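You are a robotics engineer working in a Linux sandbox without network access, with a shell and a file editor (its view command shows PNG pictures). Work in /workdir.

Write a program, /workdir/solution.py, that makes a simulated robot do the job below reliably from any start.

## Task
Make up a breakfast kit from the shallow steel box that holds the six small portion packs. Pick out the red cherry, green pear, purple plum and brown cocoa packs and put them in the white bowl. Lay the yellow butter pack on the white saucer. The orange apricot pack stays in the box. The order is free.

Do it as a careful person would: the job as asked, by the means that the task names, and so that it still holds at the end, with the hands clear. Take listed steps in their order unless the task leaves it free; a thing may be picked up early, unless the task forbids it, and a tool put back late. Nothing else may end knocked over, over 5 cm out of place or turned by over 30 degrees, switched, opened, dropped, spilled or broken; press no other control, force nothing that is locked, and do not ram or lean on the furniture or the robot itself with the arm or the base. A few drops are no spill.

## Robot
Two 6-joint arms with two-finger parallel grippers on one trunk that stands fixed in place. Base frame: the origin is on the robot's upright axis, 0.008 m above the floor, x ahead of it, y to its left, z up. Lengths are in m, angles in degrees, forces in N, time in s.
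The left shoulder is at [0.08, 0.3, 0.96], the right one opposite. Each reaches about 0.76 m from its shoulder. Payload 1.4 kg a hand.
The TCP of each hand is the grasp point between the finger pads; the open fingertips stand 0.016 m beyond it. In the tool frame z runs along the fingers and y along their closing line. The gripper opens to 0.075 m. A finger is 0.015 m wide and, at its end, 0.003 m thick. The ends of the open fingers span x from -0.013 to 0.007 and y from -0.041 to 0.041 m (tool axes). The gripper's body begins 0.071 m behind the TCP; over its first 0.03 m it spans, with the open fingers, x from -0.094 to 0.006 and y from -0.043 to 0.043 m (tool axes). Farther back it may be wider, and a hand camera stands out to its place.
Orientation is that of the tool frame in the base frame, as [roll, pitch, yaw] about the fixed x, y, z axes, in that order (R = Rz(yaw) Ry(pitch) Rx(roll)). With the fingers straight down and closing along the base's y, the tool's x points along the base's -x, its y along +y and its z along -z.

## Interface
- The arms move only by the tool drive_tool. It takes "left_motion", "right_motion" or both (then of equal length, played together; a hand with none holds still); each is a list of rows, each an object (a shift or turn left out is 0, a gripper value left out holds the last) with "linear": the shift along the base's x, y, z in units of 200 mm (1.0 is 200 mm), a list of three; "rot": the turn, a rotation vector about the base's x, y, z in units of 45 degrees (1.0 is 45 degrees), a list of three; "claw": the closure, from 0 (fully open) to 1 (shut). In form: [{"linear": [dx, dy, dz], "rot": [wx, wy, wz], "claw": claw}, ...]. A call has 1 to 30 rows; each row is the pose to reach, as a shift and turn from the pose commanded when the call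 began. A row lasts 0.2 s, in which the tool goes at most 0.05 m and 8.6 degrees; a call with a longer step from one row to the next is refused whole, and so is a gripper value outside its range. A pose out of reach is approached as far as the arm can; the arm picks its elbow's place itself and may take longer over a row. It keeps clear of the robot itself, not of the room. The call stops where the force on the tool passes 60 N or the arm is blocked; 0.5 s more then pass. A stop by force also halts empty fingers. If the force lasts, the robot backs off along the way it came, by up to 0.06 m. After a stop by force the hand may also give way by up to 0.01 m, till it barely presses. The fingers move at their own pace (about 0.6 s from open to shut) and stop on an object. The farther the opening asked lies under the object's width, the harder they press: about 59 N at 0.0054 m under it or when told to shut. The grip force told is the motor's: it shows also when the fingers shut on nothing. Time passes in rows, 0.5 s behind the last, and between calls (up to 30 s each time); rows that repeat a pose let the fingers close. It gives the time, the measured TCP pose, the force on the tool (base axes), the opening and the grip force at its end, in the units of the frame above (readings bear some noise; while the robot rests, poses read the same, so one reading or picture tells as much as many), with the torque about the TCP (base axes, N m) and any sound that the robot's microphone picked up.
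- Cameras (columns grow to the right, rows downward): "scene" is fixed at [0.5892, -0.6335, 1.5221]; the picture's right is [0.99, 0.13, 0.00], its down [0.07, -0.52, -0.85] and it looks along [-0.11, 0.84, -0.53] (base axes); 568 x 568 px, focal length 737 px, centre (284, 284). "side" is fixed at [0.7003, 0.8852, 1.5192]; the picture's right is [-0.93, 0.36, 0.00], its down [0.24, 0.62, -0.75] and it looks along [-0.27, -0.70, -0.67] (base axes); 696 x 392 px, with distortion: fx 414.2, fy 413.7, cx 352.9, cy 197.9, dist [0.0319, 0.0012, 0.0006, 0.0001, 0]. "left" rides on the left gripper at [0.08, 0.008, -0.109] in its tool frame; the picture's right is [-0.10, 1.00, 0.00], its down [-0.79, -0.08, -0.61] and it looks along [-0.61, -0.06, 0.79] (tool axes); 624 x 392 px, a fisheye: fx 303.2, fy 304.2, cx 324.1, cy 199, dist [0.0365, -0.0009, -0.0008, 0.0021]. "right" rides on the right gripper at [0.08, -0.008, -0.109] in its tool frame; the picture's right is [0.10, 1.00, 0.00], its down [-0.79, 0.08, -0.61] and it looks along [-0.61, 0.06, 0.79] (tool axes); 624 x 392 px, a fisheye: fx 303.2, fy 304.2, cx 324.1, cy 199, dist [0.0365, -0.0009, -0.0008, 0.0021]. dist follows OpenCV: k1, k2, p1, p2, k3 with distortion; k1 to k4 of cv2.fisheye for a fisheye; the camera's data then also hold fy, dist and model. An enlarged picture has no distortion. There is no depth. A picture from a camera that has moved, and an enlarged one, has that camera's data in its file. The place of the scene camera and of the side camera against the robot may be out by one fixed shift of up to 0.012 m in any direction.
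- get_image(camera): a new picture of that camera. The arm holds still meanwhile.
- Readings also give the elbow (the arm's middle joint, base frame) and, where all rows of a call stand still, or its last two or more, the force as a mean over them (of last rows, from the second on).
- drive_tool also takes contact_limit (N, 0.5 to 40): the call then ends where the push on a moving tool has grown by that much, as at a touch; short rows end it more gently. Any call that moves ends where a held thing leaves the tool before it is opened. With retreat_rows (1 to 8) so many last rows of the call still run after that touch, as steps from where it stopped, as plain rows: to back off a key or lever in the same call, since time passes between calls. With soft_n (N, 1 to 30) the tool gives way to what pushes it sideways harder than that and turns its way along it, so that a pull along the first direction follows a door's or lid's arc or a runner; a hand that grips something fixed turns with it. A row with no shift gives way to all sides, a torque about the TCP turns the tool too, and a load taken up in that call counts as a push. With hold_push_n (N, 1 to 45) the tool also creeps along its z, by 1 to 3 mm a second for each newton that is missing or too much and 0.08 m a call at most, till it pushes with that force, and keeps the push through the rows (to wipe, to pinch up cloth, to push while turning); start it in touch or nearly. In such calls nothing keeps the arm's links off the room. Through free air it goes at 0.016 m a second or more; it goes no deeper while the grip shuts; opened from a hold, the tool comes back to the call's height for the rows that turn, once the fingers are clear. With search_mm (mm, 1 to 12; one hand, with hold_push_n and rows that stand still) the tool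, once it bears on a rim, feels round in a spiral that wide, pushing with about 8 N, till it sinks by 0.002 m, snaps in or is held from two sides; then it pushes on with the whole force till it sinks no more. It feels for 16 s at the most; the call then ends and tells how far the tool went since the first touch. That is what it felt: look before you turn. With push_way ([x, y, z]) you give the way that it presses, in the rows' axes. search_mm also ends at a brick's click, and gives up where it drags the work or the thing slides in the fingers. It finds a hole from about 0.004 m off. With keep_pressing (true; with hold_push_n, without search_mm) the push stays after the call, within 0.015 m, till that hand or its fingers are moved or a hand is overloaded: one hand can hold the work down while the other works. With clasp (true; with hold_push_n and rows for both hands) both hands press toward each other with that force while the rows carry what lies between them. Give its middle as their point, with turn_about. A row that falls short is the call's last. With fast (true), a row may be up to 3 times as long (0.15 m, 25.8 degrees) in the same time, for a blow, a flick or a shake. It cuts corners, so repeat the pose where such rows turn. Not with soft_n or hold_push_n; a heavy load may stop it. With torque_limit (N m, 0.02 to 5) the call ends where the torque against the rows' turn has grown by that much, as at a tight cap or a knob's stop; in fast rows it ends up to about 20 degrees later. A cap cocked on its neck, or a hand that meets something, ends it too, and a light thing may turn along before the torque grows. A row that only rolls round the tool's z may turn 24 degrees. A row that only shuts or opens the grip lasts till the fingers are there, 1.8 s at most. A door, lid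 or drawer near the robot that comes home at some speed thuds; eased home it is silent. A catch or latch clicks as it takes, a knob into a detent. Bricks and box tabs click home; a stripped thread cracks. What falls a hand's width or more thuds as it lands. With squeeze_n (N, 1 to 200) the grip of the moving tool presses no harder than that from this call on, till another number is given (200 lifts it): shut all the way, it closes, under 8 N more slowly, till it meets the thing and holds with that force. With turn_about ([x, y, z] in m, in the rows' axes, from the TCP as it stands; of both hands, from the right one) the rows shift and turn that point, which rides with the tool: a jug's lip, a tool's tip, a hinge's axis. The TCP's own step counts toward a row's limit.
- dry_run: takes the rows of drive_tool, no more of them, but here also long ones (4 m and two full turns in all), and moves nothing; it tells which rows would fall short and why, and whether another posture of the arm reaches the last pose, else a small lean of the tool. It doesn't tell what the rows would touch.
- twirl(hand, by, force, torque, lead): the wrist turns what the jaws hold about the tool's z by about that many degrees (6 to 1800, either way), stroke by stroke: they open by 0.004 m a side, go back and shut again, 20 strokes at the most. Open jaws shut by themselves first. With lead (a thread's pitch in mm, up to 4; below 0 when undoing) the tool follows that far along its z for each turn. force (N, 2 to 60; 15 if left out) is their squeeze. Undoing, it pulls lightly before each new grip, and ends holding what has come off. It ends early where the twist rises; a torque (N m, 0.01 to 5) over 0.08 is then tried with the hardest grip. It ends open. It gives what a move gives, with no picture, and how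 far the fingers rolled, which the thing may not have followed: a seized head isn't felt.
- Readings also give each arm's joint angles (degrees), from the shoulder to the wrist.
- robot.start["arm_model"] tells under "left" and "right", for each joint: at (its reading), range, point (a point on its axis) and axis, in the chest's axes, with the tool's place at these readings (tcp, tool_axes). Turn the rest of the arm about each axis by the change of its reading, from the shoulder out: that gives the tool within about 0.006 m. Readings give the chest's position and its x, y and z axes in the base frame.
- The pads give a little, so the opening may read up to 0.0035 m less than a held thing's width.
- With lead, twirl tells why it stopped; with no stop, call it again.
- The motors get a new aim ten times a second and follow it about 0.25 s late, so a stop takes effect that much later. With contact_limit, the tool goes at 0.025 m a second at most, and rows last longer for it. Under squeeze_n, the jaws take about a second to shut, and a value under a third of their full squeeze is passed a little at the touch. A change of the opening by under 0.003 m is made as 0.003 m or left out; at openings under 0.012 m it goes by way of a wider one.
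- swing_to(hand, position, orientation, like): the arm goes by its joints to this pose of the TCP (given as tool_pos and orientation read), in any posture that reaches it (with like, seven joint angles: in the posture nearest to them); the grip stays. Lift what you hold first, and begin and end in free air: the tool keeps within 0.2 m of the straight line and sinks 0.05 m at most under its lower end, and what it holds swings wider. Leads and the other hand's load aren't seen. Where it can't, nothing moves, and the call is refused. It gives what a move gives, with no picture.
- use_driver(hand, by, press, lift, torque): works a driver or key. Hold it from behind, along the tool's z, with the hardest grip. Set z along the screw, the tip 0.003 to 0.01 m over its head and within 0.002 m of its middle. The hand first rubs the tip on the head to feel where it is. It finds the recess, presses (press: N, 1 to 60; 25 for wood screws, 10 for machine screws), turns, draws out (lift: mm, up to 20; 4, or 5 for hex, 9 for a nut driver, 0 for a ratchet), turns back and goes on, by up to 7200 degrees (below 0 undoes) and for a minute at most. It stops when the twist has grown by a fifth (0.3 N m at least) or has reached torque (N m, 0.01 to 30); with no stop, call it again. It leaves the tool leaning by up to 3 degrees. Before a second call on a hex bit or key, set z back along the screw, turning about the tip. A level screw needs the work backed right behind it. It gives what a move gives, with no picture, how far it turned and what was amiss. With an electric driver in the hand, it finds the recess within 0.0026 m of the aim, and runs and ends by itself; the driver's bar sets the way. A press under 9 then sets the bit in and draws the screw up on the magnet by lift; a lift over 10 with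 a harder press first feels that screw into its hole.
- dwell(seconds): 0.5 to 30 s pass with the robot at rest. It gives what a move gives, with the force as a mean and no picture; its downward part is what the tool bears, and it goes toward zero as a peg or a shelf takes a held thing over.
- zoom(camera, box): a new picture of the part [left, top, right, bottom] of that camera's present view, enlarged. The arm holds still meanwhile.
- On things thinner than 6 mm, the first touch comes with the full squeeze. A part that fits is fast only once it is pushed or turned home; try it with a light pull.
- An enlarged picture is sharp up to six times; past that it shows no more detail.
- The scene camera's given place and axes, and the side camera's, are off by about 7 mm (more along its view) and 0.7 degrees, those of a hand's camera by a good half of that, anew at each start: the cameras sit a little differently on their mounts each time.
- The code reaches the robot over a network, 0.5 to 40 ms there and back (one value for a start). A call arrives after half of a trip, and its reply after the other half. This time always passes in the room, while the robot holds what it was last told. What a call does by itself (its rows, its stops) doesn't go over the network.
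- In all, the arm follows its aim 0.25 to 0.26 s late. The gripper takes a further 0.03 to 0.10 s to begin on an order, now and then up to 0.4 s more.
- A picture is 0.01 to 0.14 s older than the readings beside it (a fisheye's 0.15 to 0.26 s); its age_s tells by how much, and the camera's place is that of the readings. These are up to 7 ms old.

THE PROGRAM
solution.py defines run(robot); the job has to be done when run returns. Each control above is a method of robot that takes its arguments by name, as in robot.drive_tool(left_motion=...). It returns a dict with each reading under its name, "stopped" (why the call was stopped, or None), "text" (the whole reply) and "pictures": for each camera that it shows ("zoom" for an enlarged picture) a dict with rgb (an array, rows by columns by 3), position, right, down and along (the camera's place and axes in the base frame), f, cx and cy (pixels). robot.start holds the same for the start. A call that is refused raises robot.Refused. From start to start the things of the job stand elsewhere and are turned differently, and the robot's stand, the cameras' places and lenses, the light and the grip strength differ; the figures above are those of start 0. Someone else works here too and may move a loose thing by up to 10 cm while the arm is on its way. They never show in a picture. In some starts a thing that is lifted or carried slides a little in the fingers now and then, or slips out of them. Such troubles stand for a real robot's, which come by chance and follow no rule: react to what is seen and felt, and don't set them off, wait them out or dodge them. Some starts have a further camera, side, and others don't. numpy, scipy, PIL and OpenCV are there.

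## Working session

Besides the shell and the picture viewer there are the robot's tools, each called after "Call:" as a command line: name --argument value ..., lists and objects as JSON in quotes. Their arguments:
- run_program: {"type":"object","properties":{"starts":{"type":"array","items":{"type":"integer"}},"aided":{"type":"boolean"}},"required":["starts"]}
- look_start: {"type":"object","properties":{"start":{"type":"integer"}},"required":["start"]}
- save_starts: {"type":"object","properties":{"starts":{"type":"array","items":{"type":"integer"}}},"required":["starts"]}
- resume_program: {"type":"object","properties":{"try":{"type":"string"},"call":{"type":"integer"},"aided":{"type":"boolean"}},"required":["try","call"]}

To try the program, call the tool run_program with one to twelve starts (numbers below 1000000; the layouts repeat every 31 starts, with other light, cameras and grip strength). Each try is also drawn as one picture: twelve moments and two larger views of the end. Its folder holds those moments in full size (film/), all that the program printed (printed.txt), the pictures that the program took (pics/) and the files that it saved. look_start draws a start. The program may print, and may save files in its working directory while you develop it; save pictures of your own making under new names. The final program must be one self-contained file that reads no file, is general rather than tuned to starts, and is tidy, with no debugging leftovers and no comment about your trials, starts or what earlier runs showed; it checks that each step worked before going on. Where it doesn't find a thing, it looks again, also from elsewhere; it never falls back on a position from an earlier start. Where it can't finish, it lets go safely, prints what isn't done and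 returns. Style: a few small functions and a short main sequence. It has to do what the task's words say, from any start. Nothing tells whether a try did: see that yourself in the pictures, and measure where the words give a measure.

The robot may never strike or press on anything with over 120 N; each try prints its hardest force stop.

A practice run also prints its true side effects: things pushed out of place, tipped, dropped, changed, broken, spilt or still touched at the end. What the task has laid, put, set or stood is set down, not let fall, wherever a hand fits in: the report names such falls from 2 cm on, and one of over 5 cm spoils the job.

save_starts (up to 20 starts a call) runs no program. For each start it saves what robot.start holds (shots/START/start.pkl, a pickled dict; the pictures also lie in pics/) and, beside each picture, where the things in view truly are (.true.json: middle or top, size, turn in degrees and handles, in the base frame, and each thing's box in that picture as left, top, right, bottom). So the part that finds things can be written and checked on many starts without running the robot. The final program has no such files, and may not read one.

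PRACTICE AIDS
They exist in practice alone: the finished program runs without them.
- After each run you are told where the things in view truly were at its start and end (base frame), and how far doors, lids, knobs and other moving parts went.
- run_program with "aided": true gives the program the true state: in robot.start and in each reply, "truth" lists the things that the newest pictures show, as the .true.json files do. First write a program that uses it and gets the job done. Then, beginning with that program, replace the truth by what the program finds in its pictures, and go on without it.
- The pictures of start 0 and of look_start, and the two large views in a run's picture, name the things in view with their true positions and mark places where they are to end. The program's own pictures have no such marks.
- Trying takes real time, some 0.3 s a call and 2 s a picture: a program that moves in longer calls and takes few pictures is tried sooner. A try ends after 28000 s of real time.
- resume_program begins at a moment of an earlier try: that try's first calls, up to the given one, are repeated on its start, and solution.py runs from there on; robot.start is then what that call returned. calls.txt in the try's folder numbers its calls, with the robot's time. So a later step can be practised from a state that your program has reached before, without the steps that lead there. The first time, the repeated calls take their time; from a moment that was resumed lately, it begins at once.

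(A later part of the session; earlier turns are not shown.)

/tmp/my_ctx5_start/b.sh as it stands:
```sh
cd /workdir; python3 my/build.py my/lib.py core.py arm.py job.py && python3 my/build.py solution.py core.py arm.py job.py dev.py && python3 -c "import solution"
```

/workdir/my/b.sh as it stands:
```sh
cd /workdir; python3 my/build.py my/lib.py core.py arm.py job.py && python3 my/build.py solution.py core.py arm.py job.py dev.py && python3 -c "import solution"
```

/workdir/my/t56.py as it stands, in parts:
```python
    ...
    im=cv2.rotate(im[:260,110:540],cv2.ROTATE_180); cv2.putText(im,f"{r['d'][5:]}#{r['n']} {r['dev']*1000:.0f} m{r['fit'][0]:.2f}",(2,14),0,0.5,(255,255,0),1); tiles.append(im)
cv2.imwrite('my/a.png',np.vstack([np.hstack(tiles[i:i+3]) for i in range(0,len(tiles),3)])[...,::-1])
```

Call:
run_program --starts '[100,101,102,103,104,105,106,107,108,109,110,111]'

```text
start 100: the program ran to its end; ended at 194 s after 120 calls; force stops 0; side effects: none; picture: runs/026_start100/film.png
truly, at the start (base frame, m): cherry portion middle [0.575, 0.296, 0.869], turned 179.0 degrees; cereal bowl middle [0.588, 0.45, 0.888], turned -166.0 degrees; pear portion middle [0.573, 0.216, 0.869], turned 179.0 degrees; plum portion middle [0.571, 0.136, 0.869], turned 179.0 degrees; cocoa portion middle [0.648, 0.214, 0.869], turned 179.0 degrees; butter portion middle [0.65, 0.304, 0.869], turned 179.0 degrees; saucer middle [0.696, -0.026, 0.868], turned -1.0 degrees; probe thermometer middle [0.548, -0.341, 0.869], turned -91.0 degrees; fruit pan middle [0.613, 0.215, 0.873], turned -91.0 degrees; apricot portion middle [0.646, 0.124, 0.869], turned 179.0 degrees; ice maker switch middle [0.699, -0.207, 0.939], turned to -0.0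 degrees (shut 0.0, open 44.0); salad counter top drawer middle [0.657, -0.346, 0.676], slid to 0.0 (shut 0.0, open 0.46); blending pot middle [0.622, -0.615, 0.914], turned 179.0 degrees; egg middle [0.584, 0.644, 0.881], turned -177.0 degrees; plate warmer door middle [0.485, 0.221, 0.496], turned to 0.0 degrees (shut 0.0, open 100.0); egg middle [0.644, 0.632, 0.882], turned 178.0 degrees
truly, at the end (base frame, m): cherry portion middle [0.584, 0.467, 0.879], turned -162.0 degrees; cereal bowl middle [0.588, 0.451, 0.888], turned -166.0 degrees; pear portion middle [0.593, 0.435, 0.879], turned -162.0 degrees; plum portion middle [0.584, 0.475, 0.893], turned 178.0 degrees; cocoa portion middle [0.589, 0.437, 0.893], turned -165.0 degrees; butter portion middle [0.686, -0.024, 0.874], turned 151.0 degrees; saucer middle [0.696, -0.026, 0.868], turned -1.0 degrees; probe thermometer middle [0.548, -0.341, 0.869], turned -91.0 degrees; fruit pan middle [0.614, 0.214, 0.873], turned -91.0 degrees; ice maker switch middle [0.699, -0.207, 0.939], turned to -0.0 degrees (shut 0.0, open 44.0); apricot portion middle [0.646, 0.124, 0.869], turned 179.0 degrees; salad counter top drawer middle [0.657, -0.346, 0.676], slid to 0.0 (shut 0.0, open 0.46); blending pot middle [0.622, -0.615, 0.914], turned 179.0 degrees; egg middle [0.584, 0.644, 0.881], turned -177.0 degrees; egg middle [0.644, 0.632, 0.882], turned 178.0 degrees
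truly, parts that move: ice maker switch turns from 0 (shut) to 44 (open) degrees: -0 at the start, -0 to -0 on the way, -0 at the end; salad counter top drawer slides from 0 (shut) to 460 (open) mm: 0 at the start, 0 to 0 on the way, 0 at the end; plate warmer door turns from 0 (shut) to 100 (open) degrees: 0 at the start, 0 to 0 on the way, 0 at the end; plate warmer dial turns from 0 (shut) to 180 (open) degrees: 0 at the start, 0 to 0 on the way, 0 at the end; ice maker lid turns from 0 (shut) to 100 (open) degrees: -0 at the start, -0 to -0 on the way, -0 at the end; probe thermometer switch turns from 0 (shut) to 44 (open) degrees: -0 at the start, -0 to -0 on the way, -0 at the end
done

start 101: the program ran to its end; ended at 203 s after 120 calls; force stops 0; side effects: none; picture: runs/026_start101/film.png
truly, at the start (base frame, m): cherry portion middle [0.574, 0.288, 0.88], turned 178.0 degrees; cereal bowl middle [0.558, 0.431, 0.898], turned -1.0 degrees; pear portion middle [0.572, 0.208, 0.88], turned 178.0 degrees; plum portion middle [0.569, 0.128, 0.88], turned 178.0 degrees; cocoa portion middle [0.647, 0.206, 0.88], turned 178.0 degrees; butter portion middle [0.649, 0.295, 0.88], turned 178.0 degrees; saucer middle [0.614, -0.023, 0.878], turned 102.0 degrees; probe thermometer middle [0.544, -0.349, 0.88], turned -92.0 degrees; probe thermometer switch middle [0.515, -0.456, 0.878], turned to -0.0 degrees (shut 0.0, open 44.0); fruit pan middle [0.612, 0.207, 0.884], turned -92.0 degrees; apricot portion middle [0.644, 0.116, 0.88], turned 178.0 degrees; ice maker switch middle [0.695, -0.216, 0.949], turned to -0.0 degrees (shut 0.0, open 44.0); salad counter top drawer middle [0.652, -0.355, 0.686], slid to 0.0 (shut 0.0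, open 0.46); egg middle [0.585, 0.635, 0.892], turned -177.0 degrees; blending pot middle [0.616, -0.624, 0.924], turned 178.0 degrees; plate warmer door middle [0.483, 0.213, 0.507], turned to 0.0 degrees (shut 0.0, open 100.0)
truly, at the end (base frame, m): cherry portion middle [0.552, 0.451, 0.89], turned -167.0 degrees; cereal bowl middle [0.556, 0.434, 0.898], turned -1.0 degrees; pear portion middle [0.557, 0.417, 0.89], turned -170.0 degrees; plum portion middle [0.549, 0.452, 0.905], turned -168.0 degrees; cocoa portion middle [0.562, 0.409, 0.905], turned -160.0 degrees; butter portion middle [0.617, -0.025, 0.885], turned 144.0 degrees; saucer middle [0.618, -0.025, 0.878], turned 103.0 degrees; probe thermometer middle [0.544, -0.349, 0.88], turned -92.0 degrees; probe thermometer switch middle [0.515, -0.456, 0.878], turned to -0.0 degrees (shut 0.0, open 44.0); fruit pan middle [0.612, 0.206, 0.884], turned -92.0 degrees; ice maker switch middle [0.695, -0.216, 0.949], turned to -0.0 degrees (shut 0.0, open 44.0); apricot portion middle [0.644, 0.115, 0.88], turned 178.0 degrees; salad counter top drawer middle [0.652, -0.355, 0.686], slid to 0.0 (shut 0.0, open 0.46); blending pot middle [0.616, -0.624, 0.924], turned 178.0 degrees; egg middle [0.585, 0.635, 0.892], turned -177.0 degrees; egg middle [0.645, 0.623, 0.893], turned 178.0 degrees
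truly, parts that move: probe thermometer switch turns from 0 (shut) to 44 (open) degrees: -0 at the start, -0 to -0 on the way, -0 at the end; ice maker switch turns from 0 (shut) to 44 (open) degrees: -0 at the start, -0 to -0 on the way, -0 at the end; salad counter top drawer slides from 0 (shut) to 460 (open) mm: 0 at the start, 0 to 0 on the way, 0 at the end; plate warmer door turns from 0 (shut) to 100 (open) degrees: 0 at the start, 0 to 0 on the way, 0 at the end; plate warmer dial turns from 0 (shut) to 180 (open) degrees: 0 at the start, 0 to 0 on the way, 0 at the end; ice maker lid turns from 0 (shut) to 100 (open) degrees: -0 at the start, -0 to -0 on the way, -0 at the end
done

start 102: the program ran to its end; ended at 201 s after 121 calls; force stops 0; side effects: none; picture: runs/026_start102/film.png
truly, at the start (base frame, m): cherry portion middle [0.591, 0.212, 0.875], turned 175.0 degrees; cereal bowl middle [0.586, 0.368, 0.893], turned 73.0 degrees; pear portion middle [0.583, 0.132, 0.875], turned 175.0 degrees; plum portion middle [0.575, 0.053, 0.875], turned 175.0 degrees; cocoa portion middle [0.658, 0.125, 0.875], turned 175.0 degrees; butter portion middle [0.666, 0.215, 0.875], turned 175.0 degrees; saucer middle [0.605, -0.113, 0.874], turned 89.0 degrees; probe thermometer middle [0.518, -0.421, 0.875], turned -95.0 degrees; probe thermometer switch middle [0.482, -0.526, 0.873], turned to -0.0 degrees (shut 0.0, open 44.0); fruit pan middle [0.623, 0.129, 0.879], turned -95.0 degrees; ice maker switch middle [0.678, -0.299, 0.944], turned to -0.0 degrees (shut 0.0, open 44.0); salad counter top drawer middle [0.626, -0.434, 0.681], slid to 0.0 (shut 0.0, open 0.46); egg middle [0.624, 0.558, 0.887], turned 179.0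 degrees; apricot portion middle [0.649, 0.036, 0.875], turned 175.0 degrees; egg middle [0.684, 0.542, 0.888], turned 174.0 degrees; egg middle [0.632, 0.633, 0.887], turned 179.0 degrees
truly, at the end (base frame, m): cherry portion middle [0.58, 0.385, 0.885], turned -164.0 degrees; cereal bowl middle [0.585, 0.368, 0.893], turned 73.0 degrees; pear portion middle [0.589, 0.351, 0.885], turned -165.0 degrees; plum portion middle [0.589, 0.395, 0.9], turned 167.0 degrees; cocoa portion middle [0.586, 0.352, 0.9], turned -171.0 degrees; butter portion middle [0.605, -0.115, 0.88], turned 143.0 degrees; saucer middle [0.605, -0.113, 0.874], turned 89.0 degrees; probe thermometer middle [0.518, -0.421, 0.875], turned -95.0 degrees; probe thermometer switch middle [0.482, -0.526, 0.873], turned to -0.0 degrees (shut 0.0, open 44.0); ice maker switch middle [0.678, -0.299, 0.944], turned to -0.0 degrees (shut 0.0, open 44.0); fruit pan middle [0.623, 0.129, 0.879], turned -95.0 degrees; salad counter top drawer middle [0.626, -0.434, 0.681], slid to 0.0 (shut 0.0, open 0.46); egg middle [0.624, 0.558, 0.887], turned 179.0 degrees; apricot portion middle [0.649, 0.036, 0.875], turned 175.0 degrees; egg middle [0.684, 0.542, 0.888], turned 174.0 degrees; egg middle [0.632, 0.633, 0.887], turned 179.0 degrees
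truly, parts that move: probe thermometer switch turns from 0 (shut) to 44 (open) degrees: -0 at the start, -0 to -0 on the way, -0 at the end; ice maker switch turns from 0 (shut) to 44 (open) degrees: -0 at the start, -0 to -0 on the way, -0 at the end; salad counter top drawer slides from 0 (shut) to 460 (open) mm: 0 at the start, 0 to 0 on the way, 0 at the end; plate warmer door turns from 0 (shut) to 100 (open) degrees: 0 at the start, 0 to 0 on the way, 0 at the end; plate warmer dial turns from 0 (shut) to 180 (open) degrees: 0 at the start, 0 to 0 on the way, 0 at the end; ice maker lid turns from 0 (shut) to 100 (open) degrees: -0 at the start, -0 to -0 on the way, -0 at the end
done

start 103: the program ran to its end; ended at 232 s after 140 calls; force stops 0; side effects: none; picture: runs/026_start103/film.png
truly, at the start (base frame, m): cherry portion middle [0.534, 0.333, 0.864], turned -175.0 degrees; cereal bowl middle [0.609, 0.5, 0.882], turned 7.0 degrees; pear portion middle [0.541, 0.254, 0.864], turned -175.0 degrees; plum portion middle [0.548, 0.174, 0.864], turned -175.0 degrees; cocoa portion middle [0.616, 0.261, 0.864], turned -175.0 degrees; butter portion middle [0.607, 0.35, 0.864], turned -175.0 degrees; saucer middle [0.628, 0.027, 0.862], turned -77.0 degrees; probe thermometer middle [0.581, -0.303, 0.864], turned -85.0 degrees; egg middle [0.502, 0.68, 0.876], turned -170.0 degrees; egg middle [0.495, 0.754, 0.876], turned -170.0 degrees; egg pan middle [0.534, 0.743, 0.878], turned -85.0 degrees; ice maker switch middle [0.715, -0.152, 0.933], turned to -0.0 degrees (shut 0.0, open 44.0); egg middle [0.488, 0.829, 0.876], turned -170.0 degrees; egg middle [0.563, 0.675, 0.877], turned -175.0 degrees; salad counter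 top drawer middle [0.689, -0.295, 0.67], slid to 0.0 (shut 0.0, open 0.46); egg middle [0.556, 0.75, 0.877], turned -175.0 degrees
truly, at the end (base frame, m): cherry portion middle [0.602, 0.519, 0.874], turned -157.0 degrees; cereal bowl middle [0.607, 0.502, 0.882], turned 6.0 degrees; pear portion middle [0.615, 0.488, 0.874], turned -158.0 degrees; plum portion middle [0.601, 0.52, 0.889], turned -145.0 degrees; cocoa portion middle [0.616, 0.479, 0.889], turned -151.0 degrees; butter portion middle [0.631, 0.02, 0.869], turned 152.0 degrees; saucer middle [0.628, 0.027, 0.862], turned -77.0 degrees; probe thermometer middle [0.581, -0.303, 0.864], turned -85.0 degrees; egg middle [0.502, 0.68, 0.876], turned -170.0 degrees; ice maker switch middle [0.715, -0.152, 0.933], turned to -0.0 degrees (shut 0.0, open 44.0); salad counter top drawer middle [0.689, -0.295, 0.67], slid to 0.0 (shut 0.0, open 0.46); egg middle [0.495, 0.754, 0.876], turned -170.0 degrees; blending pot middle [0.686, -0.566, 0.908], turned -175.0 degrees; egg pan middle [0.534, 0.743, 0.878], turned -85.0 degrees; egg middle [0.563, 0.675, 0.877], turned -175.0 degrees; egg middle [0.488, 0.829, 0.876], turned -170.0 degrees
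truly, parts that move: ice maker switch turns from 0 (shut) to 44 (open) degrees: -0 at the start, -0 to -0 on the way, -0 at the end; salad counter top drawer slides from 0 (shut) to 460 (open) mm: 0 at the start, 0 to 0 on the way, 0 at the end; plate warmer dial turns from 0 (shut) to 180 (open) degrees: 0 at the start, 0 to 0 on the way, 0 at the end; plate warmer door turns from 0 (shut) to 100 (open) degrees: 0 at the start, 0 to 0 on the way, 0 at the end; egg boiler switch turns from 0 (shut) to 44 (open) degrees: -0 at the start, -0 to -0 on the way, -0 at the end; ice maker lid turns from 0 (shut) to 100 (open) degrees: -0 at the start, -0 to -0 on the way, -0 at the end; probe thermometer switch turns from 0 (shut) to 44 (open) degrees: -0 at the start, -0 to -0 on the way, -0 at the end
cherry: stopped in row 6 (left hand): the held thing left the tool; the commanded pose is now the measured one
done

start 104: the program ran to its end; ended at 226 s after 140 calls; force stops 0; side effects: none; picture: runs/026_start104/film.png
truly, at the start (base frame, m): cherry portion middle [0.586, 0.316, 0.866], turned 179.0 degrees; cereal bowl middle [0.575, 0.487, 0.884], turned 76.0 degrees; pear portion middle [0.585, 0.236, 0.866], turned 179.0 degrees; plum portion middle [0.584, 0.156, 0.866], turned 179.0 degrees; cocoa portion middle [0.66, 0.235, 0.866], turned 179.0 degrees; butter portion middle [0.662, 0.325, 0.866], turned 179.0 degrees; saucer middle [0.674, 0.007, 0.865], turned -92.0 degrees; probe thermometer middle [0.563, -0.321, 0.866], turned -91.0 degrees; fruit pan middle [0.625, 0.235, 0.87], turned -91.0 degrees; apricot portion middle [0.658, 0.145, 0.866], turned 179.0 degrees; ice maker switch middle [0.713, -0.186, 0.935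], turned to -0.0 degrees (shut 0.0, open 44.0); salad counter top drawer middle [0.672, -0.326, 0.672], slid to 0.0 (shut 0.0, open 0.46); blending pot middle [0.638, -0.595, 0.91], turned 179.0 degrees; plate warmer door middle [0.496, 0.24, 0.493], turned to 0.0 degrees (shut 0.0, open 100.0); egg middle [0.593, 0.664, 0.878], turned -177.0 degrees; egg middle [0.654, 0.652, 0.879], turned 178.0 degrees
truly, at the end (base frame, m): cherry portion middle [0.573, 0.507, 0.876], turned -160.0 degrees; cereal bowl middle [0.578, 0.49, 0.884], turned 76.0 degrees; pear portion middle [0.583, 0.474, 0.876], turned -160.0 degrees; plum portion middle [0.578, 0.51, 0.89], turned 167.0 degrees; cocoa portion middle [0.58, 0.472, 0.897], turned -169.0 degrees; butter portion middle [0.68, 0.002, 0.871], turned 150.0 degrees; saucer middle [0.676, 0.006, 0.865], turned -92.0 degrees; probe thermometer middle [0.563, -0.321, 0.866], turned -91.0 degrees; fruit pan middle [0.625, 0.237, 0.87], turned -91.0 degrees; apricot portion middle [0.659, 0.146, 0.866], turned 179.0 degrees; ice maker switch middle [0.713, -0.186, 0.935], turned to -0.0 degrees (shut 0.0, open 44.0); salad counter top drawer middle [0.672, -0.326, 0.672], slid to 0.0 (shut 0.0, open 0.46); blending pot middle [0.638, -0.595, 0.91], turned 179.0 degrees; egg middle [0.593, 0.664, 0.878], turned -177.0 degrees; egg middle [0.654, 0.652, 0.879], turned 178.0 degrees
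truly, parts that move: ice maker switch turns from 0 (shut) to 44 (open) degrees: -0 at the start, -0 to -0 on the way, -0 at the end; salad counter top drawer slides from 0 (shut) to 460 (open) mm: 0 at the start, 0 to 0 on the way, 0 at the end; plate warmer door turns from 0 (shut) to 100 (open) degrees: 0 at the start, 0 to 0 on the way, 0 at the end; plate warmer dial turns from 0 (shut) to 180 (open) degrees: 0 at the start, 0 to 0 on the way, 0 at the end; ice maker lid turns from 0 (shut) to 100 (open) degrees: -0 at the start, -0 to -0 on the way, -0 at the end; probe thermometer switch turns from 0 (shut) to 44 (open) degrees: -0 at the start, -0 to -0 on the way, -0 at the end
cocoa: stopped in row 5 (left hand): the held thing left the tool; the commanded pose is now the measured one
done

start 105: the program ran to its end; ended at 204 s after 122 calls; force stops 0; side effects: none; picture: runs/026_start105/film.png
truly, at the start (base frame, m): cherry portion middle [0.564, 0.598, 0.872], turned -177.0 degrees; cereal bowl middle [0.589, 0.763, 0.89], turned 109.0 degrees; pear portion middle [0.568, 0.518, 0.872], turned -177.0 degrees; plum portion middle [0.572, 0.438, 0.872], turned -177.0 degrees; cocoa portion middle [0.643, 0.522, 0.872], turned -177.0 degrees; butter portion middle [0.638, 0.612, 0.872], turned -177.0 degrees; saucer middle [0.59, 0.273, 0.87], turned -74.0 degrees; probe thermometer middle [0.584, -0.039, 0.872], turned -87.0 degrees; blending pot middle [0.678, -0.307, 0.916], turned -177.0 degrees; fruit pan middle [0.608, 0.52, 0.876], turned -87.0 degrees; salad counter top drawer middle [0.693, -0.036, 0.678], slid to 0.0 (shut 0.0, open 0.46)
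truly, at the end (base frame, m): cherry portion middle [0.571, 0.774, 0.882], turned -132.0 degrees; cereal bowl middle [0.583, 0.762, 0.89], turned 103.0 degrees; pear portion middle [0.596, 0.751, 0.882], turned -132.0 degrees; plum portion middle [0.562, 0.772, 0.896], turned -133.0 degrees; cocoa portion middle [0.59, 0.746, 0.896], turned -135.0 degrees; butter portion middle [0.588, 0.271, 0.876], turned 177.0 degrees; saucer middle [0.591, 0.273, 0.87], turned -74.0 degrees; probe thermometer switch middle [0.564, -0.148, 0.87], turned to -0.0 degrees (shut 0.0, open 44.0); probe thermometer middle [0.584, -0.039, 0.872], turned -87.0 degrees; blending pot middle [0.678, -0.307, 0.916], turned -177.0 degrees; fruit pan middle [0.608, 0.52, 0.876], turned -87.0 degrees; salad counter top drawer middle [0.693, -0.036, 0.678], slid to 0.0 (shut 0.0, open 0.46)
truly, parts that move: salad counter top drawer slides from 0 (shut) to 460 (open) mm: 0 at the start, 0 to 0 on the way, 0 at the end; ice maker switch turns from 0 (shut) to 44 (open) degrees: -0 at the start, -0 to -0 on the way, -0 at the end; plate warmer dial turns from 0 (shut) to 180 (open) degrees: 0 at the start, 0 to 0 on the way, 0 at the end; plate warmer door turns from 0 (shut) to 100 (open) degrees: 0 at the start, 0 to 0 on the way, 0 at the end; ice maker lid turns from 0 (shut) to 100 (open) degrees: -0 at the start, -0 to -0 on the way, -0 at the end; probe thermometer switch turns from 0 (shut) to 44 (open) degrees: -0 at the start, -0 to -0 on the way, -0 at the end
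done

start 106: the program ran to its end; ended at 253 s after 151 calls; force stops 0; side effects: none; picture: runs/026_start106/film.png
truly, at the start (base frame, m): cherry portion middle [0.573, 0.474, 0.876], turned -178.0 degrees; cereal bowl middle [0.588, 0.634, 0.894], turned -11.0 degrees; pear portion middle [0.576, 0.394, 0.876], turned -178.0 degrees; plum portion middle [0.579, 0.314, 0.876], turned -178.0 degrees; cocoa portion middle [0.651, 0.397, 0.876], turned -178.0 degrees; butter portion middle [0.648, 0.487, 0.876], turned -178.0 degrees; saucer middle [0.718, 0.166, 0.875], turned 9.0 degrees; probe thermometer switch middle [0.561, -0.272, 0.874], turned to -0.0 degrees (shut 0.0, open 44.0); probe thermometer middle [0.584, -0.163, 0.876], turned -88.0 degrees; blending pot middle [0.673, -0.433, 0.92], turned -178.0 degrees; salad counter top drawer middle [0.692, -0.162, 0.682], slid to 0.0 (shut 0.0, open 0.46); egg middle [0.561, 0.822, 0.888], turned -174.0 degrees; ice maker switch middle [0.726, -0.021, 0.945], turned to -0.0 degrees (shut 0.0, open 44.0)
truly, at the end (base frame, m): cherry portion middle [0.578, 0.648, 0.886], turned -143.0 degrees; cereal bowl middle [0.587, 0.633, 0.894], turned -12.0 degrees; pear portion middle [0.6, 0.621, 0.893], turned -143.0 degrees; plum portion middle [0.572, 0.649, 0.901], turned -133.0 degrees; cocoa portion middle [0.602, 0.608, 0.903], turned -144.0 degrees; butter portion middle [0.723, 0.169, 0.882], turned 168.0 degrees; saucer middle [0.719, 0.166, 0.875], turned 9.0 degrees; probe thermometer switch middle [0.561, -0.272, 0.874], turned to -0.0 degrees (shut 0.0, open 44.0); probe thermometer middle [0.584, -0.163, 0.876], turned -88.0 degrees; blending pot middle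 [0.673, -0.433, 0.92], turned -178.0 degrees; salad counter top drawer middle [0.692, -0.162, 0.682], slid to 0.0 (shut 0.0, open 0.46); egg middle [0.561, 0.822, 0.888], turned -174.0 degrees; ice maker switch middle [0.726, -0.021, 0.945], turned to -0.0 degrees (shut 0.0, open 44.0)
truly, parts that move: probe thermometer switch turns from 0 (shut) to 44 (open) degrees: -0 at the start, -0 to -0 on the way, -0 at the end; salad counter top drawer slides from 0 (shut) to 460 (open) mm: 0 at the start, 0 to 0 on the way, 0 at the end; ice maker switch turns from 0 (shut) to 44 (open) degrees: -0 at the start, -0 to -0 on the way, -0 at the end; plate warmer door turns from 0 (shut) to 100 (open) degrees: 0 at the start, 0 to 0 on the way, 0 at the end; plate warmer dial turns from 0 (shut) to 180 (open) degrees: 0 at the start, 0 to 0 on the way, 0 at the end; ice maker lid turns from 0 (shut) to 100 (open) degrees: -0 at the start, -0 to -0 on the way, -0 at the end
butter: the fingers can't get at it
done

start 107: the program ran to its end; ended at 196 s after 119 calls; force stops 0; side effects: none; picture: runs/026_start107/film.png
truly, at the start (base frame, m): cherry portion middle [0.564, 0.269, 0.869], turned 177.0 degrees; cereal bowl middle [0.555, 0.419, 0.886], turned -180.0 degrees; pear portion middle [0.561, 0.189, 0.869], turned 177.0 degrees; plum portion middle [0.557, 0.109, 0.869], turned 177.0 degrees; cocoa portion middle [0.636, 0.186, 0.869], turned 177.0 degrees; butter portion middle [0.64, 0.276, 0.869], turned 177.0 degrees; saucer middle [0.667, -0.037, 0.867], turned -96.0 degrees; probe thermometer middle [0.524, -0.367, 0.868], turned -93.0 degrees; probe thermometer switch middle [0.494, -0.474, 0.866], turned to -0.0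 degrees (shut 0.0, open 44.0); fruit pan middle [0.601, 0.187, 0.872], turned -93.0 degrees; ice maker switch middle [0.678, -0.237, 0.937], turned to -0.0 degrees (shut 0.0, open 44.0); apricot portion middle [0.632, 0.096, 0.869], turned 177.0 degrees; salad counter top drawer middle [0.633, -0.375, 0.675], slid to 0.0 (shut 0.0, open 0.46); egg middle [0.58, 0.616, 0.88], turned -178.0 degrees; blending pot middle [0.592, -0.643, 0.912], turned 177.0 degrees; egg middle [0.641, 0.603, 0.881], turned 177.0 degrees
truly, at the end (base frame, m): cherry portion middle [0.549, 0.435, 0.879], turned -162.0 degrees; cereal bowl middle [0.555, 0.42, 0.886], turned -180.0 degrees; pear portion middle [0.561, 0.402, 0.879], turned -164.0 degrees; plum portion middle [0.55, 0.446, 0.893], turned -162.0 degrees; cocoa portion middle [0.569, 0.407, 0.893], turned -144.0 degrees; butter portion middle [0.661, -0.04, 0.874], turned 165.0 degrees; saucer middle [0.667, -0.037, 0.867], turned -96.0 degrees; probe thermometer middle [0.524, -0.367, 0.868], turned -93.0 degrees; probe thermometer switch middle [0.494, -0.474, 0.866], turned to -0.0 degrees (shut 0.0, open 44.0); fruit pan middle [0.601, 0.188, 0.872], turned -93.0 degrees; ice maker switch middle [0.678, -0.237, 0.937], turned to -0.0 degrees (shut 0.0, open 44.0); salad counter top drawer middle [0.633, -0.375, 0.675], slid to 0.0 (shut 0.0, open 0.46); apricot portion middle [0.632, 0.096, 0.869], turned 177.0 degrees; egg middle [0.58, 0.616, 0.88], turned -178.0 degrees; blending pot middle [0.592, -0.643, 0.912], turned 177.0 degrees; egg middle [0.641, 0.603, 0.881], turned 177.0 degrees
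truly, parts that move: probe thermometer switch turns from 0 (shut) to 44 (open) degrees: -0 at the start, -0 to -0 on the way, -0 at the end; ice maker switch turns from 0 (shut) to 44 (open) degrees: -0 at the start, -0 to -0 on the way, -0 at the end; salad counter top drawer slides from 0 (shut) to 460 (open) mm: 0 at the start, 0 to 0 on the way, 0 at the end; plate warmer door turns from 0 (shut) to 100 (open) degrees: 0 at the start, 0 to 0 on the way, 0 at the end; plate warmer dial turns from 0 (shut) to 180 (open) degrees: 0 at the start, 0 to 0 on the way, 0 at the end; ice maker lid turns from 0 (shut) to 100 (open) degrees: -0 at the start, -0 to -0 on the way, -0 at the end
done

start 108: the program ran to its end; ended at 244 s after 147 calls; force stops 0; side effects: none; picture: runs/026_start108/film.png
truly, at the start (base frame, m): cherry portion middle [0.546, 0.332, 0.862], turned -180.0 degrees; cereal bowl middle [0.519, 0.496, 0.88], turned -69.0 degrees; pear portion middle [0.546, 0.252, 0.862], turned -180.0 degrees; plum portion middle [0.547, 0.172, 0.862], turned -180.0 degrees; cocoa portion middle [0.621, 0.252, 0.862], turned -180.0 degrees; butter portion middle [0.621, 0.342, 0.862], turned -180.0 degrees; saucer middle [0.653, 0.005, 0.86], turned -179.0 degrees; probe thermometer middle [0.538, -0.306, 0.862], turned -90.0 degrees; ice maker switch middle [0.684, -0.168, 0.931], turned to -0.0 degrees (shut 0.0, open 44.0); salad counter top drawer middle [0.646, -0.308, 0.668], slid to 0.0 (shut 0.0, open 0.46); egg middle [0.544, 0.679, 0.874], turned -175.0 degrees; blending pot middle [0.619, -0.578, 0.906], turned -180.0 degrees; egg middle [0.544, 0.754, 0.874], turned -175.0 degrees; egg pan middle [0.582, 0.74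, 0.876], turned -90.0 degrees; egg middle [0.544, 0.83, 0.874], turned -175.0 degrees; egg middle [0.605, 0.669, 0.875], turned 180.0 degrees
truly, at the end (base frame, m): cherry portion middle [0.508, 0.511, 0.872], turned -153.0 degrees; cereal bowl middle [0.518, 0.497, 0.88], turned -68.0 degrees; pear portion middle [0.522, 0.48, 0.872], turned -156.0 degrees; plum portion middle [0.507, 0.513, 0.886], turned -154.0 degrees; cocoa portion middle [0.516, 0.474, 0.886], turned -154.0 degrees; butter portion middle [0.655, -0.001, 0.866], turned 154.0 degrees; saucer middle [0.655, 0.004, 0.86], turned -178.0 degrees; probe thermometer middle [0.538, -0.306, 0.862], turned -90.0 degrees; probe thermometer switch middle [0.512, -0.414, 0.859], turned to -0.0 degrees (shut 0.0, open 44.0); ice maker switch middle [0.684, -0.168, 0.931], turned to -0.0 degrees (shut 0.0, open 44.0); salad counter top drawer middle [0.646, -0.308, 0.668], slid to 0.0 (shut 0.0, open 0.46); egg middle [0.544, 0.679, 0.874], turned -175.0 degrees; blending pot middle [0.619, -0.578, 0.906], turned -180.0 degrees; egg middle [0.544, 0.754, 0.874], turned -175.0 degrees; egg pan middle [0.582, 0.74, 0.876], turned -90.0 degrees; egg middle [0.605, 0.669, 0.875], turned 180.0 degrees
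truly, parts that move: ice maker switch turns from 0 (shut) to 44 (open) degrees: -0 at the start, -0 to -0 on the way, -0 at the end; salad counter top drawer slides from 0 (shut) to 460 (open) mm: 0 at the start, 0 to 0 on the way, 0 at the end; plate warmer door turns from 0 (shut) to 100 (open) degrees: 0 at the start, 0 to 0 on the way, 0 at the end; plate warmer dial turns from 0 (shut) to 180 (open) degrees: 0 at the start, 0 to 0 on the way, 0 at the end; ice maker lid turns from 0 (shut) to 100 (open) degrees: -0 at the start, -0 to -0 on the way, -0 at the end; probe thermometer switch turns from 0 (shut) to 44 (open) degrees: -0 at the start, -0 to -0 on the way, -0 at the end
done

start 109: the program ran to its end; ended at 235 s after 133 calls; force stops 0; side effects: none; picture: runs/026_start109/film.png
truly, at the start (base frame, m): cherry portion middle [0.557, 0.336, 0.869], turned -176.0 degrees; cereal bowl middle [0.612, 0.5, 0.887], turned 82.0 degrees; pear portion middle [0.562, 0.257, 0.869], turned -176.0 degrees; plum portion middle [0.567, 0.177, 0.869], turned -176.0 degrees; cocoa portion middle [0.637, 0.262, 0.869], turned -176.0 degrees; butter portion middle [0.631, 0.351, 0.869], turned -176.0 degrees; saucer middle [0.681, 0.024, 0.868], turned -83.0 degrees; probe thermometer middle [0.587, -0.3, 0.869], turned -86.0 degrees; egg middle [0.534, 0.684, 0.881], turned -172.0 degrees; egg middle [0.529, 0.758, 0.881], turned -171.0 degrees; ice maker switch middle [0.725, -0.153, 0.938], turned to -0.0 degrees (shut 0.0, open 44.0); salad counter top drawer middle [0.696, -0.296, 0.675], slid to 0.0 (shut 0.0, open 0.46); egg pan middle [0.567, 0.746, 0.883], turned -86.0 degrees; egg middle [0.524, 0.833, 0.881], turned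 -172.0 degrees; egg middle [0.595, 0.677, 0.882], turned -177.0 degrees; blending pot middle [0.685, -0.567, 0.913], turned -176.0 degrees
truly, at the end (base frame, m): cherry portion middle [0.609, 0.516, 0.879], turned -159.0 degrees; cereal bowl middle [0.612, 0.5, 0.887], turned 82.0 degrees; pear portion middle [0.612, 0.482, 0.886], turned -159.0 degrees; plum portion middle [0.601, 0.518, 0.893], turned -158.0 degrees; cocoa portion middle [0.618, 0.472, 0.896], turned -165.0 degrees; butter portion middle [0.685, 0.016, 0.874], turned 155.0 degrees; saucer middle [0.681, 0.024, 0.868], turned -83.0 degrees; probe thermometer middle [0.587, -0.3, 0.869], turned -86.0 degrees; egg middle [0.534, 0.684, 0.881], turned -172.0 degrees; ice maker switch middle [0.725, -0.153, 0.938], turned to -0.0 degrees (shut 0.0, open 44.0); salad counter top drawer middle [0.696, -0.296, 0.675], slid to 0.0 (shut 0.0, open 0.46); egg middle [0.529, 0.758, 0.881], turned -171.0 degrees; blending pot middle [0.685, -0.567, 0.913], turned -176.0 degrees; egg pan middle [0.567, 0.746, 0.883], turned -86.0 degrees; egg middle [0.595, 0.677, 0.882], turned -177.0 degrees; egg middle [0.524, 0.833, 0.881], turned -172.0 degrees
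truly, parts that move: ice maker switch turns from 0 (shut) to 44 (open) degrees: -0 at the start, -0 to -0 on the way, -0 at the end; salad counter top drawer slides from 0 (shut) to 460 (open) mm: 0 at the start, 0 to 0 on the way, 0 at the end; plate warmer door turns from 0 (shut) to 100 (open) degrees: 0 at the start, 0 to 0 on the way, 0 at the end; egg boiler switch turns from 0 (shut) to 44 (open) degrees: -0 at the start, -0 to -0 on the way, -0 at the end; plate warmer dial turns from 0 (shut) to 180 (open) degrees: 0 at the start, 0 to 0 on the way, 0 at the end; ice maker lid turns from 0 (shut) to 100 (open) degrees: -0 at the start, -0 to -0 on the way, -0 at the end; probe thermometer switch turns from 0 (shut) to 44 (open) degrees: -0 at the start, -0 to -0 on the way, -0 at the end
butter: the fingers didn't get hold of it
done

start 110: the program ran to its end; ended at 212 s after 133 calls; force stops 0; side effects: none; picture: runs/026_start110/film.png
truly, at the start (base frame, m): cherry portion middle [0.592, 0.314, 0.88], turned 179.0 degrees; cereal bowl middle [0.566, 0.479, 0.898], turned -62.0 degrees; pear portion middle [0.591, 0.234, 0.88], turned 179.0 degrees; plum portion middle [0.589, 0.154, 0.88], turned 179.0 degrees; cocoa portion middle [0.666, 0.233, 0.88], turned 179.0 degrees; butter portion middle [0.668, 0.323, 0.88], turned 179.0 degrees; saucer middle [0.56, -0.004, 0.878], turned 1.0 degrees; probe thermometer middle [0.567, -0.323, 0.879], turned -91.0 degrees; fruit pan middle [0.631, 0.233, 0.883], turned -91.0 degrees; apricot portion middle [0.664, 0.143, 0.88], turned 179.0 degrees; salad counter top drawer middle [0.676, -0.328, 0.686], slid to 0.0 (shut 0.0, open 0.46); ice maker switch middle [0.717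, -0.188, 0.949], turned to -0.0 degrees (shut 0.0, open 44.0); blending pot middle [0.642, -0.597, 0.924], turned 179.0 degrees; plate warmer door middle [0.502, 0.239, 0.506], turned to 0.0 degrees (shut 0.0, open 100.0); egg middle [0.6, 0.662, 0.891], turned -177.0 degrees; egg middle [0.661, 0.65, 0.892], turned 178.0 degrees
truly, at the end (base frame, m): cherry portion middle [0.56, 0.495, 0.89], turned -155.0 degrees; cereal bowl middle [0.566, 0.479, 0.898], turned -62.0 degrees; pear portion middle [0.571, 0.461, 0.89], turned -159.0 degrees; plum portion middle [0.562, 0.5, 0.904], turned -160.0 degrees; cocoa portion middle [0.573, 0.465, 0.904], turned -152.0 degrees; butter portion middle [0.555, -0.01, 0.885], turned 147.0 degrees; saucer middle [0.561, -0.005, 0.878], turned 1.0 degrees; probe thermometer middle [0.567, -0.323, 0.879], turned -91.0 degrees; fruit pan middle [0.631, 0.233, 0.883], turned -91.0 degrees; apricot portion middle [0.664, 0.143, 0.88], turned 179.0 degrees; salad counter top drawer middle [0.676, -0.328, 0.686], slid to 0.0 (shut 0.0, open 0.46); ice maker switch middle [0.717, -0.188, 0.949], turned to -0.0 degrees (shut 0.0, open 44.0); blending pot middle [0.642, -0.597, 0.924], turned 179.0 degrees; egg middle [0.6, 0.662, 0.891], turned -177.0 degrees; egg middle [0.661, 0.65, 0.892], turned 178.0 degrees
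truly, parts that move: salad counter top drawer slides from 0 (shut) to 460 (open) mm: 0 at the start, 0 to 0 on the way, 0 at the end; ice maker switch turns from 0 (shut) to 44 (open) degrees: -0 at the start, -0 to -0 on the way, -0 at the end; plate warmer door turns from 0 (shut) to 100 (open) degrees: 0 at the start, 0 to 0 on the way, 0 at the end; plate warmer dial turns from 0 (shut) to 180 (open) degrees: 0 at the start, 0 to 0 on the way, 0 at the end; ice maker lid turns from 0 (shut) to 100 (open) degrees: -0 at the start, -0 to -0 on the way, -0 at the end
done

start 111: the program ran to its end; ended at 194 s after 119 calls; force stops 0; side effects: none; picture: runs/026_start111/film.png
truly, at the start (base frame, m): cherry portion middle [0.572, 0.274, 0.868], turned -178.0 degrees; cereal bowl middle [0.66, 0.432, 0.886], turned -75.0 degrees; pear portion middle [0.574, 0.194, 0.868], turned -178.0 degrees; plum portion middle [0.577, 0.114, 0.868], turned -178.0 degrees; cocoa portion middle [0.649, 0.197, 0.868], turned -178.0 degrees; butter portion middle [0.647, 0.287, 0.868], turned -178.0 degrees; saucer middle [0.595, -0.048, 0.867], turned 164.0 degrees; probe thermometer middle [0.58, -0.363, 0.868], turned -88.0 degrees; probe thermometer switch middle [0.557, -0.472, 0.866], turned to -0.0 degrees (shut 0.0, open 44.0); fruit pan middle [0.614, 0.196, 0.872], turned -88.0 degrees; apricot portion middle [0.652, 0.107, 0.868], turned -178.0 degrees; salad counter top drawer middle [0.638, -0.364, 0.674], slid to 0.0504 (shut 0.0, open 0.46); ice maker switch middle [0.723, -0.221, 0.937], turned to -0.0 degrees (shut 0.0, open 44.0); side plate middle [0.627, -0.265, 0.625], turned -79.0 degrees; egg middle [0.562, 0.622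, 0.88], turned -174.0 degrees; egg middle [0.623, 0.613, 0.881], turned -179.0 degrees
truly, at the end (base frame, m): cherry portion middle [0.656, 0.451, 0.878], turned -168.0 degrees; cereal bowl middle [0.659, 0.434, 0.886], turned -76.0 degrees; pear portion middle [0.662, 0.416, 0.878], turned -167.0 degrees; plum portion middle [0.658, 0.45, 0.893], turned 176.0 degrees; cocoa portion middle [0.66, 0.41, 0.893], turned 173.0 degrees; butter portion middle [0.602, -0.054, 0.874], turned 142.0 degrees; saucer middle [0.595, -0.048, 0.867], turned 164.0 degrees; probe thermometer middle [0.58, -0.363, 0.868], turned -88.0 degrees; fruit pan middle [0.614, 0.196, 0.872], turned -88.0 degrees; salad counter top drawer middle [0.638, -0.364, 0.674], slid to 0.0504 (shut 0.0, open 0.46); ice maker switch middle [0.723, -0.221, 0.937], turned to -0.0 degrees (shut 0.0, open 44.0); apricot portion middle [0.652, 0.107, 0.868], turned -178.0 degrees; side plate middle [0.627, -0.265, 0.625], turned -79.0 degrees; egg middle [0.562, 0.622, 0.88], turned -174.0 degrees; side plate middle [0.631, -0.463, 0.625], turned -84.0 degrees; egg middle [0.623, 0.613, 0.881], turned -179.0 degrees
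truly, parts that move: probe thermometer switch turns from 0 (shut) to 44 (open) degrees: -0 at the start, -0 to -0 on the way, -0 at the end; salad counter top drawer slides from 0 (shut) to 460 (open) mm: 50.4 at the start, 50.4 to 50.4 on the way, 50.4 at the end; ice maker switch turns from 0 (shut) to 44 (open) degrees: -0 at the start, -0 to -0 on the way, -0 at the end; egg boiler switch turns from 0 (shut) to 44 (open) degrees: -0 at the start, -0 to -0 on the way, -0 at the end; plate warmer door turns from 0 (shut) to 100 (open) degrees: 0 at the start, 0 to 0 on the way, 0 at the end; plate warmer dial turns from 0 (shut) to 180 (open) degrees: 0 at the start, 0 to 0 on the way, 0 at the end; ice maker lid turns from 0 (shut) to 100 (open) degrees: -0 at the start, -0 to -0 on the way, -0 at the end
done
```

```bash
cd /workdir && ls runs/026_start106/film; cat > my/ends.py <<'E'
import sys,glob,cv2,numpy as np
T=[]
for d in sorted(glob.glob(f'runs/{sys.argv[1]}_*')):
    f=sorted(glob.glob(d+'/film/*'))
    f=[x for x in f if 'end' not in x][-1]; im=cv2.imread(f)
    a=cv2.imread(sorted(glob.glob(d+'/film/*'))[0])
    sat=lambda i:cv2.GaussianBlur((i.max(2).astype('f4')-i.min(2)),(0,0),1.5)
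    red=lambda i:cv2.GaussianBlur(((i[...,2].astype('f4')-i[...,1]*1.5)).clip(0),(0,0),2)
    y,x=np.unravel_index((red(a)-red(im)).argmax(),a.shape[:2]); w=int(0.27*max(a.shape))
    c=cv2.resize(cv2.getRectSubPix(im,(2*w,int(1.5*w)),(float(x),float(y))),(400,300),interpolation=cv2.INTER_CUBIC); cv2.putText(c,d[9:],(2,16),0,0.6,(0,255,255),2); T.append(c)
while len(T)%4: T.append(0*T[0])
cv2.imwrite('my/a.png',np.vstack([np.hstack(T[i:i+4]) for i in range(0,len(T),4)]))
E
python3 my/ends.py 026; ls runs/026_start106/pics | grep png | tr '\n' ' '; sed -n '88,125p' runs/026_start106/calls.txt | cut -c1-110
```

```text
00_0s.png
01_17s.png
02_37s.png
03_54s.png
04_75s.png
05_94s.png
06_110s.png
07_131s.png
08_156s.png
09_189s.png
10_227s.png
11_253s.png
000_left.png 000_right.png 000_scene.png 000_side.png 001_scene.png 002_zoom.png 003_zoom.png 004_zoom.png 008_zoom.png 010_left.png 013_zoom.png 016_zoom.png 026_left.png 035_left.png 036_zoom.png 038_left.png 041_zoom.png 044_zoom.png 053_left.png 062_left.png 063_zoom.png 066_left.png 068_zoom.png 072_zoom.png 081_left.png 089_left.png 090_zoom.png 093_left.png 095_zoom.png 099_zoom.png 107_left.png 115_left.png 116_zoom.png 118_left.png 120_left.png 123_zoom.png 126_zoom.png 134_left.png 142_left.png 143_zoom.png 146_zoom.png 148_left.png 150_zoom.png 152_zoom.png 155_left.png 157_zoom.png 159_zoom.png 167_left.png 176_left.png 177_zoom.png 179_zoom.png 88 148.0 s drive_tool
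89 149.3 s drive_tool
90 152.5 s drive_tool
91 154.0 s drive_tool
92 156.1 s drive_tool
93 156.1 s get_image
94 156.6 s zoom
95 161.7 s drive_tool
96 161.7 s get_image
97 163.5 s drive_tool
98 163.5 s get_image
99 167.5 s drive_tool
100 167.5 s zoom
101 170.7 s drive_tool
102 172.0 s drive_tool
103 172.0 s zoom
104 174.3 s drive_tool
105 175.6 s drive_tool
106 178.9 s drive_tool
107 180.2 s drive_tool
108 181.8 s drive_tool
109 185.8 s drive_tool
110 185.8 s get_image
111 187.8 s drive_tool
112 189.2 s drive_tool
113 191.5 s drive_tool
114 193.0 s drive_tool
115 194.6 s drive_tool
116 196.7 s drive_tool
117 196.7 s get_image
118 197.2 s zoom
119 200.8 s drive_tool
120 200.8 s zoom
121 204.6 s drive_tool
122 204.6 s get_image
123 206.4 s drive_tool
124 206.4 s zoom
125 210.1 s drive_tool
```

View /workdir/my/a.png

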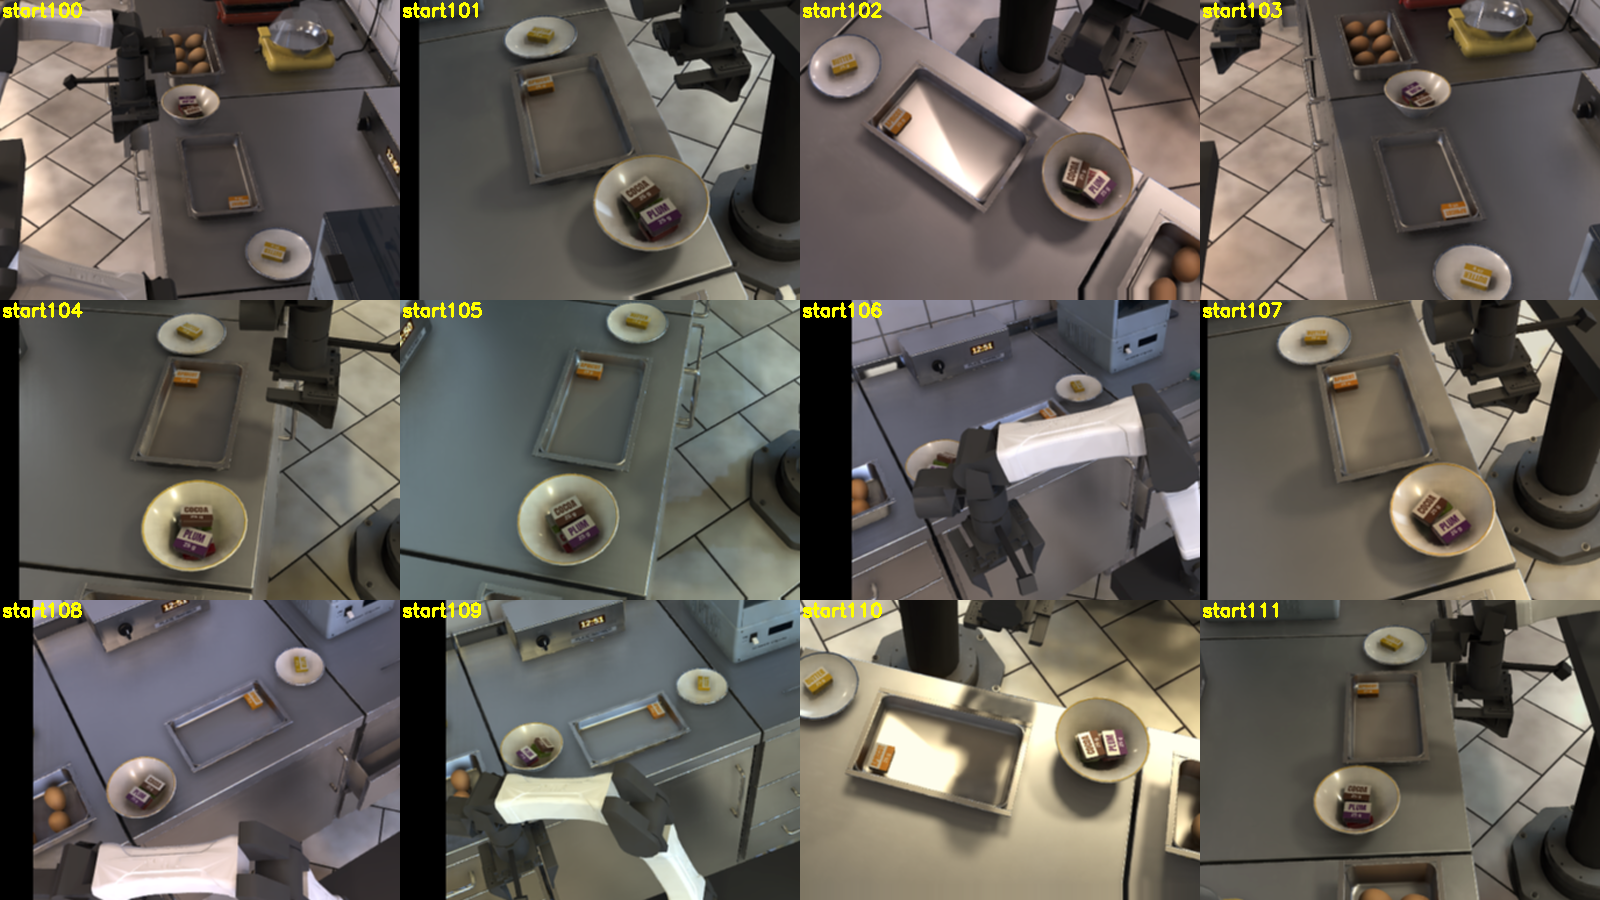

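```bash
cd /workdir && cp solution.py /tmp/solution_026.py && cp -r my /tmp/my_026 && sh my/b.sh
```

```text
(no output)
```

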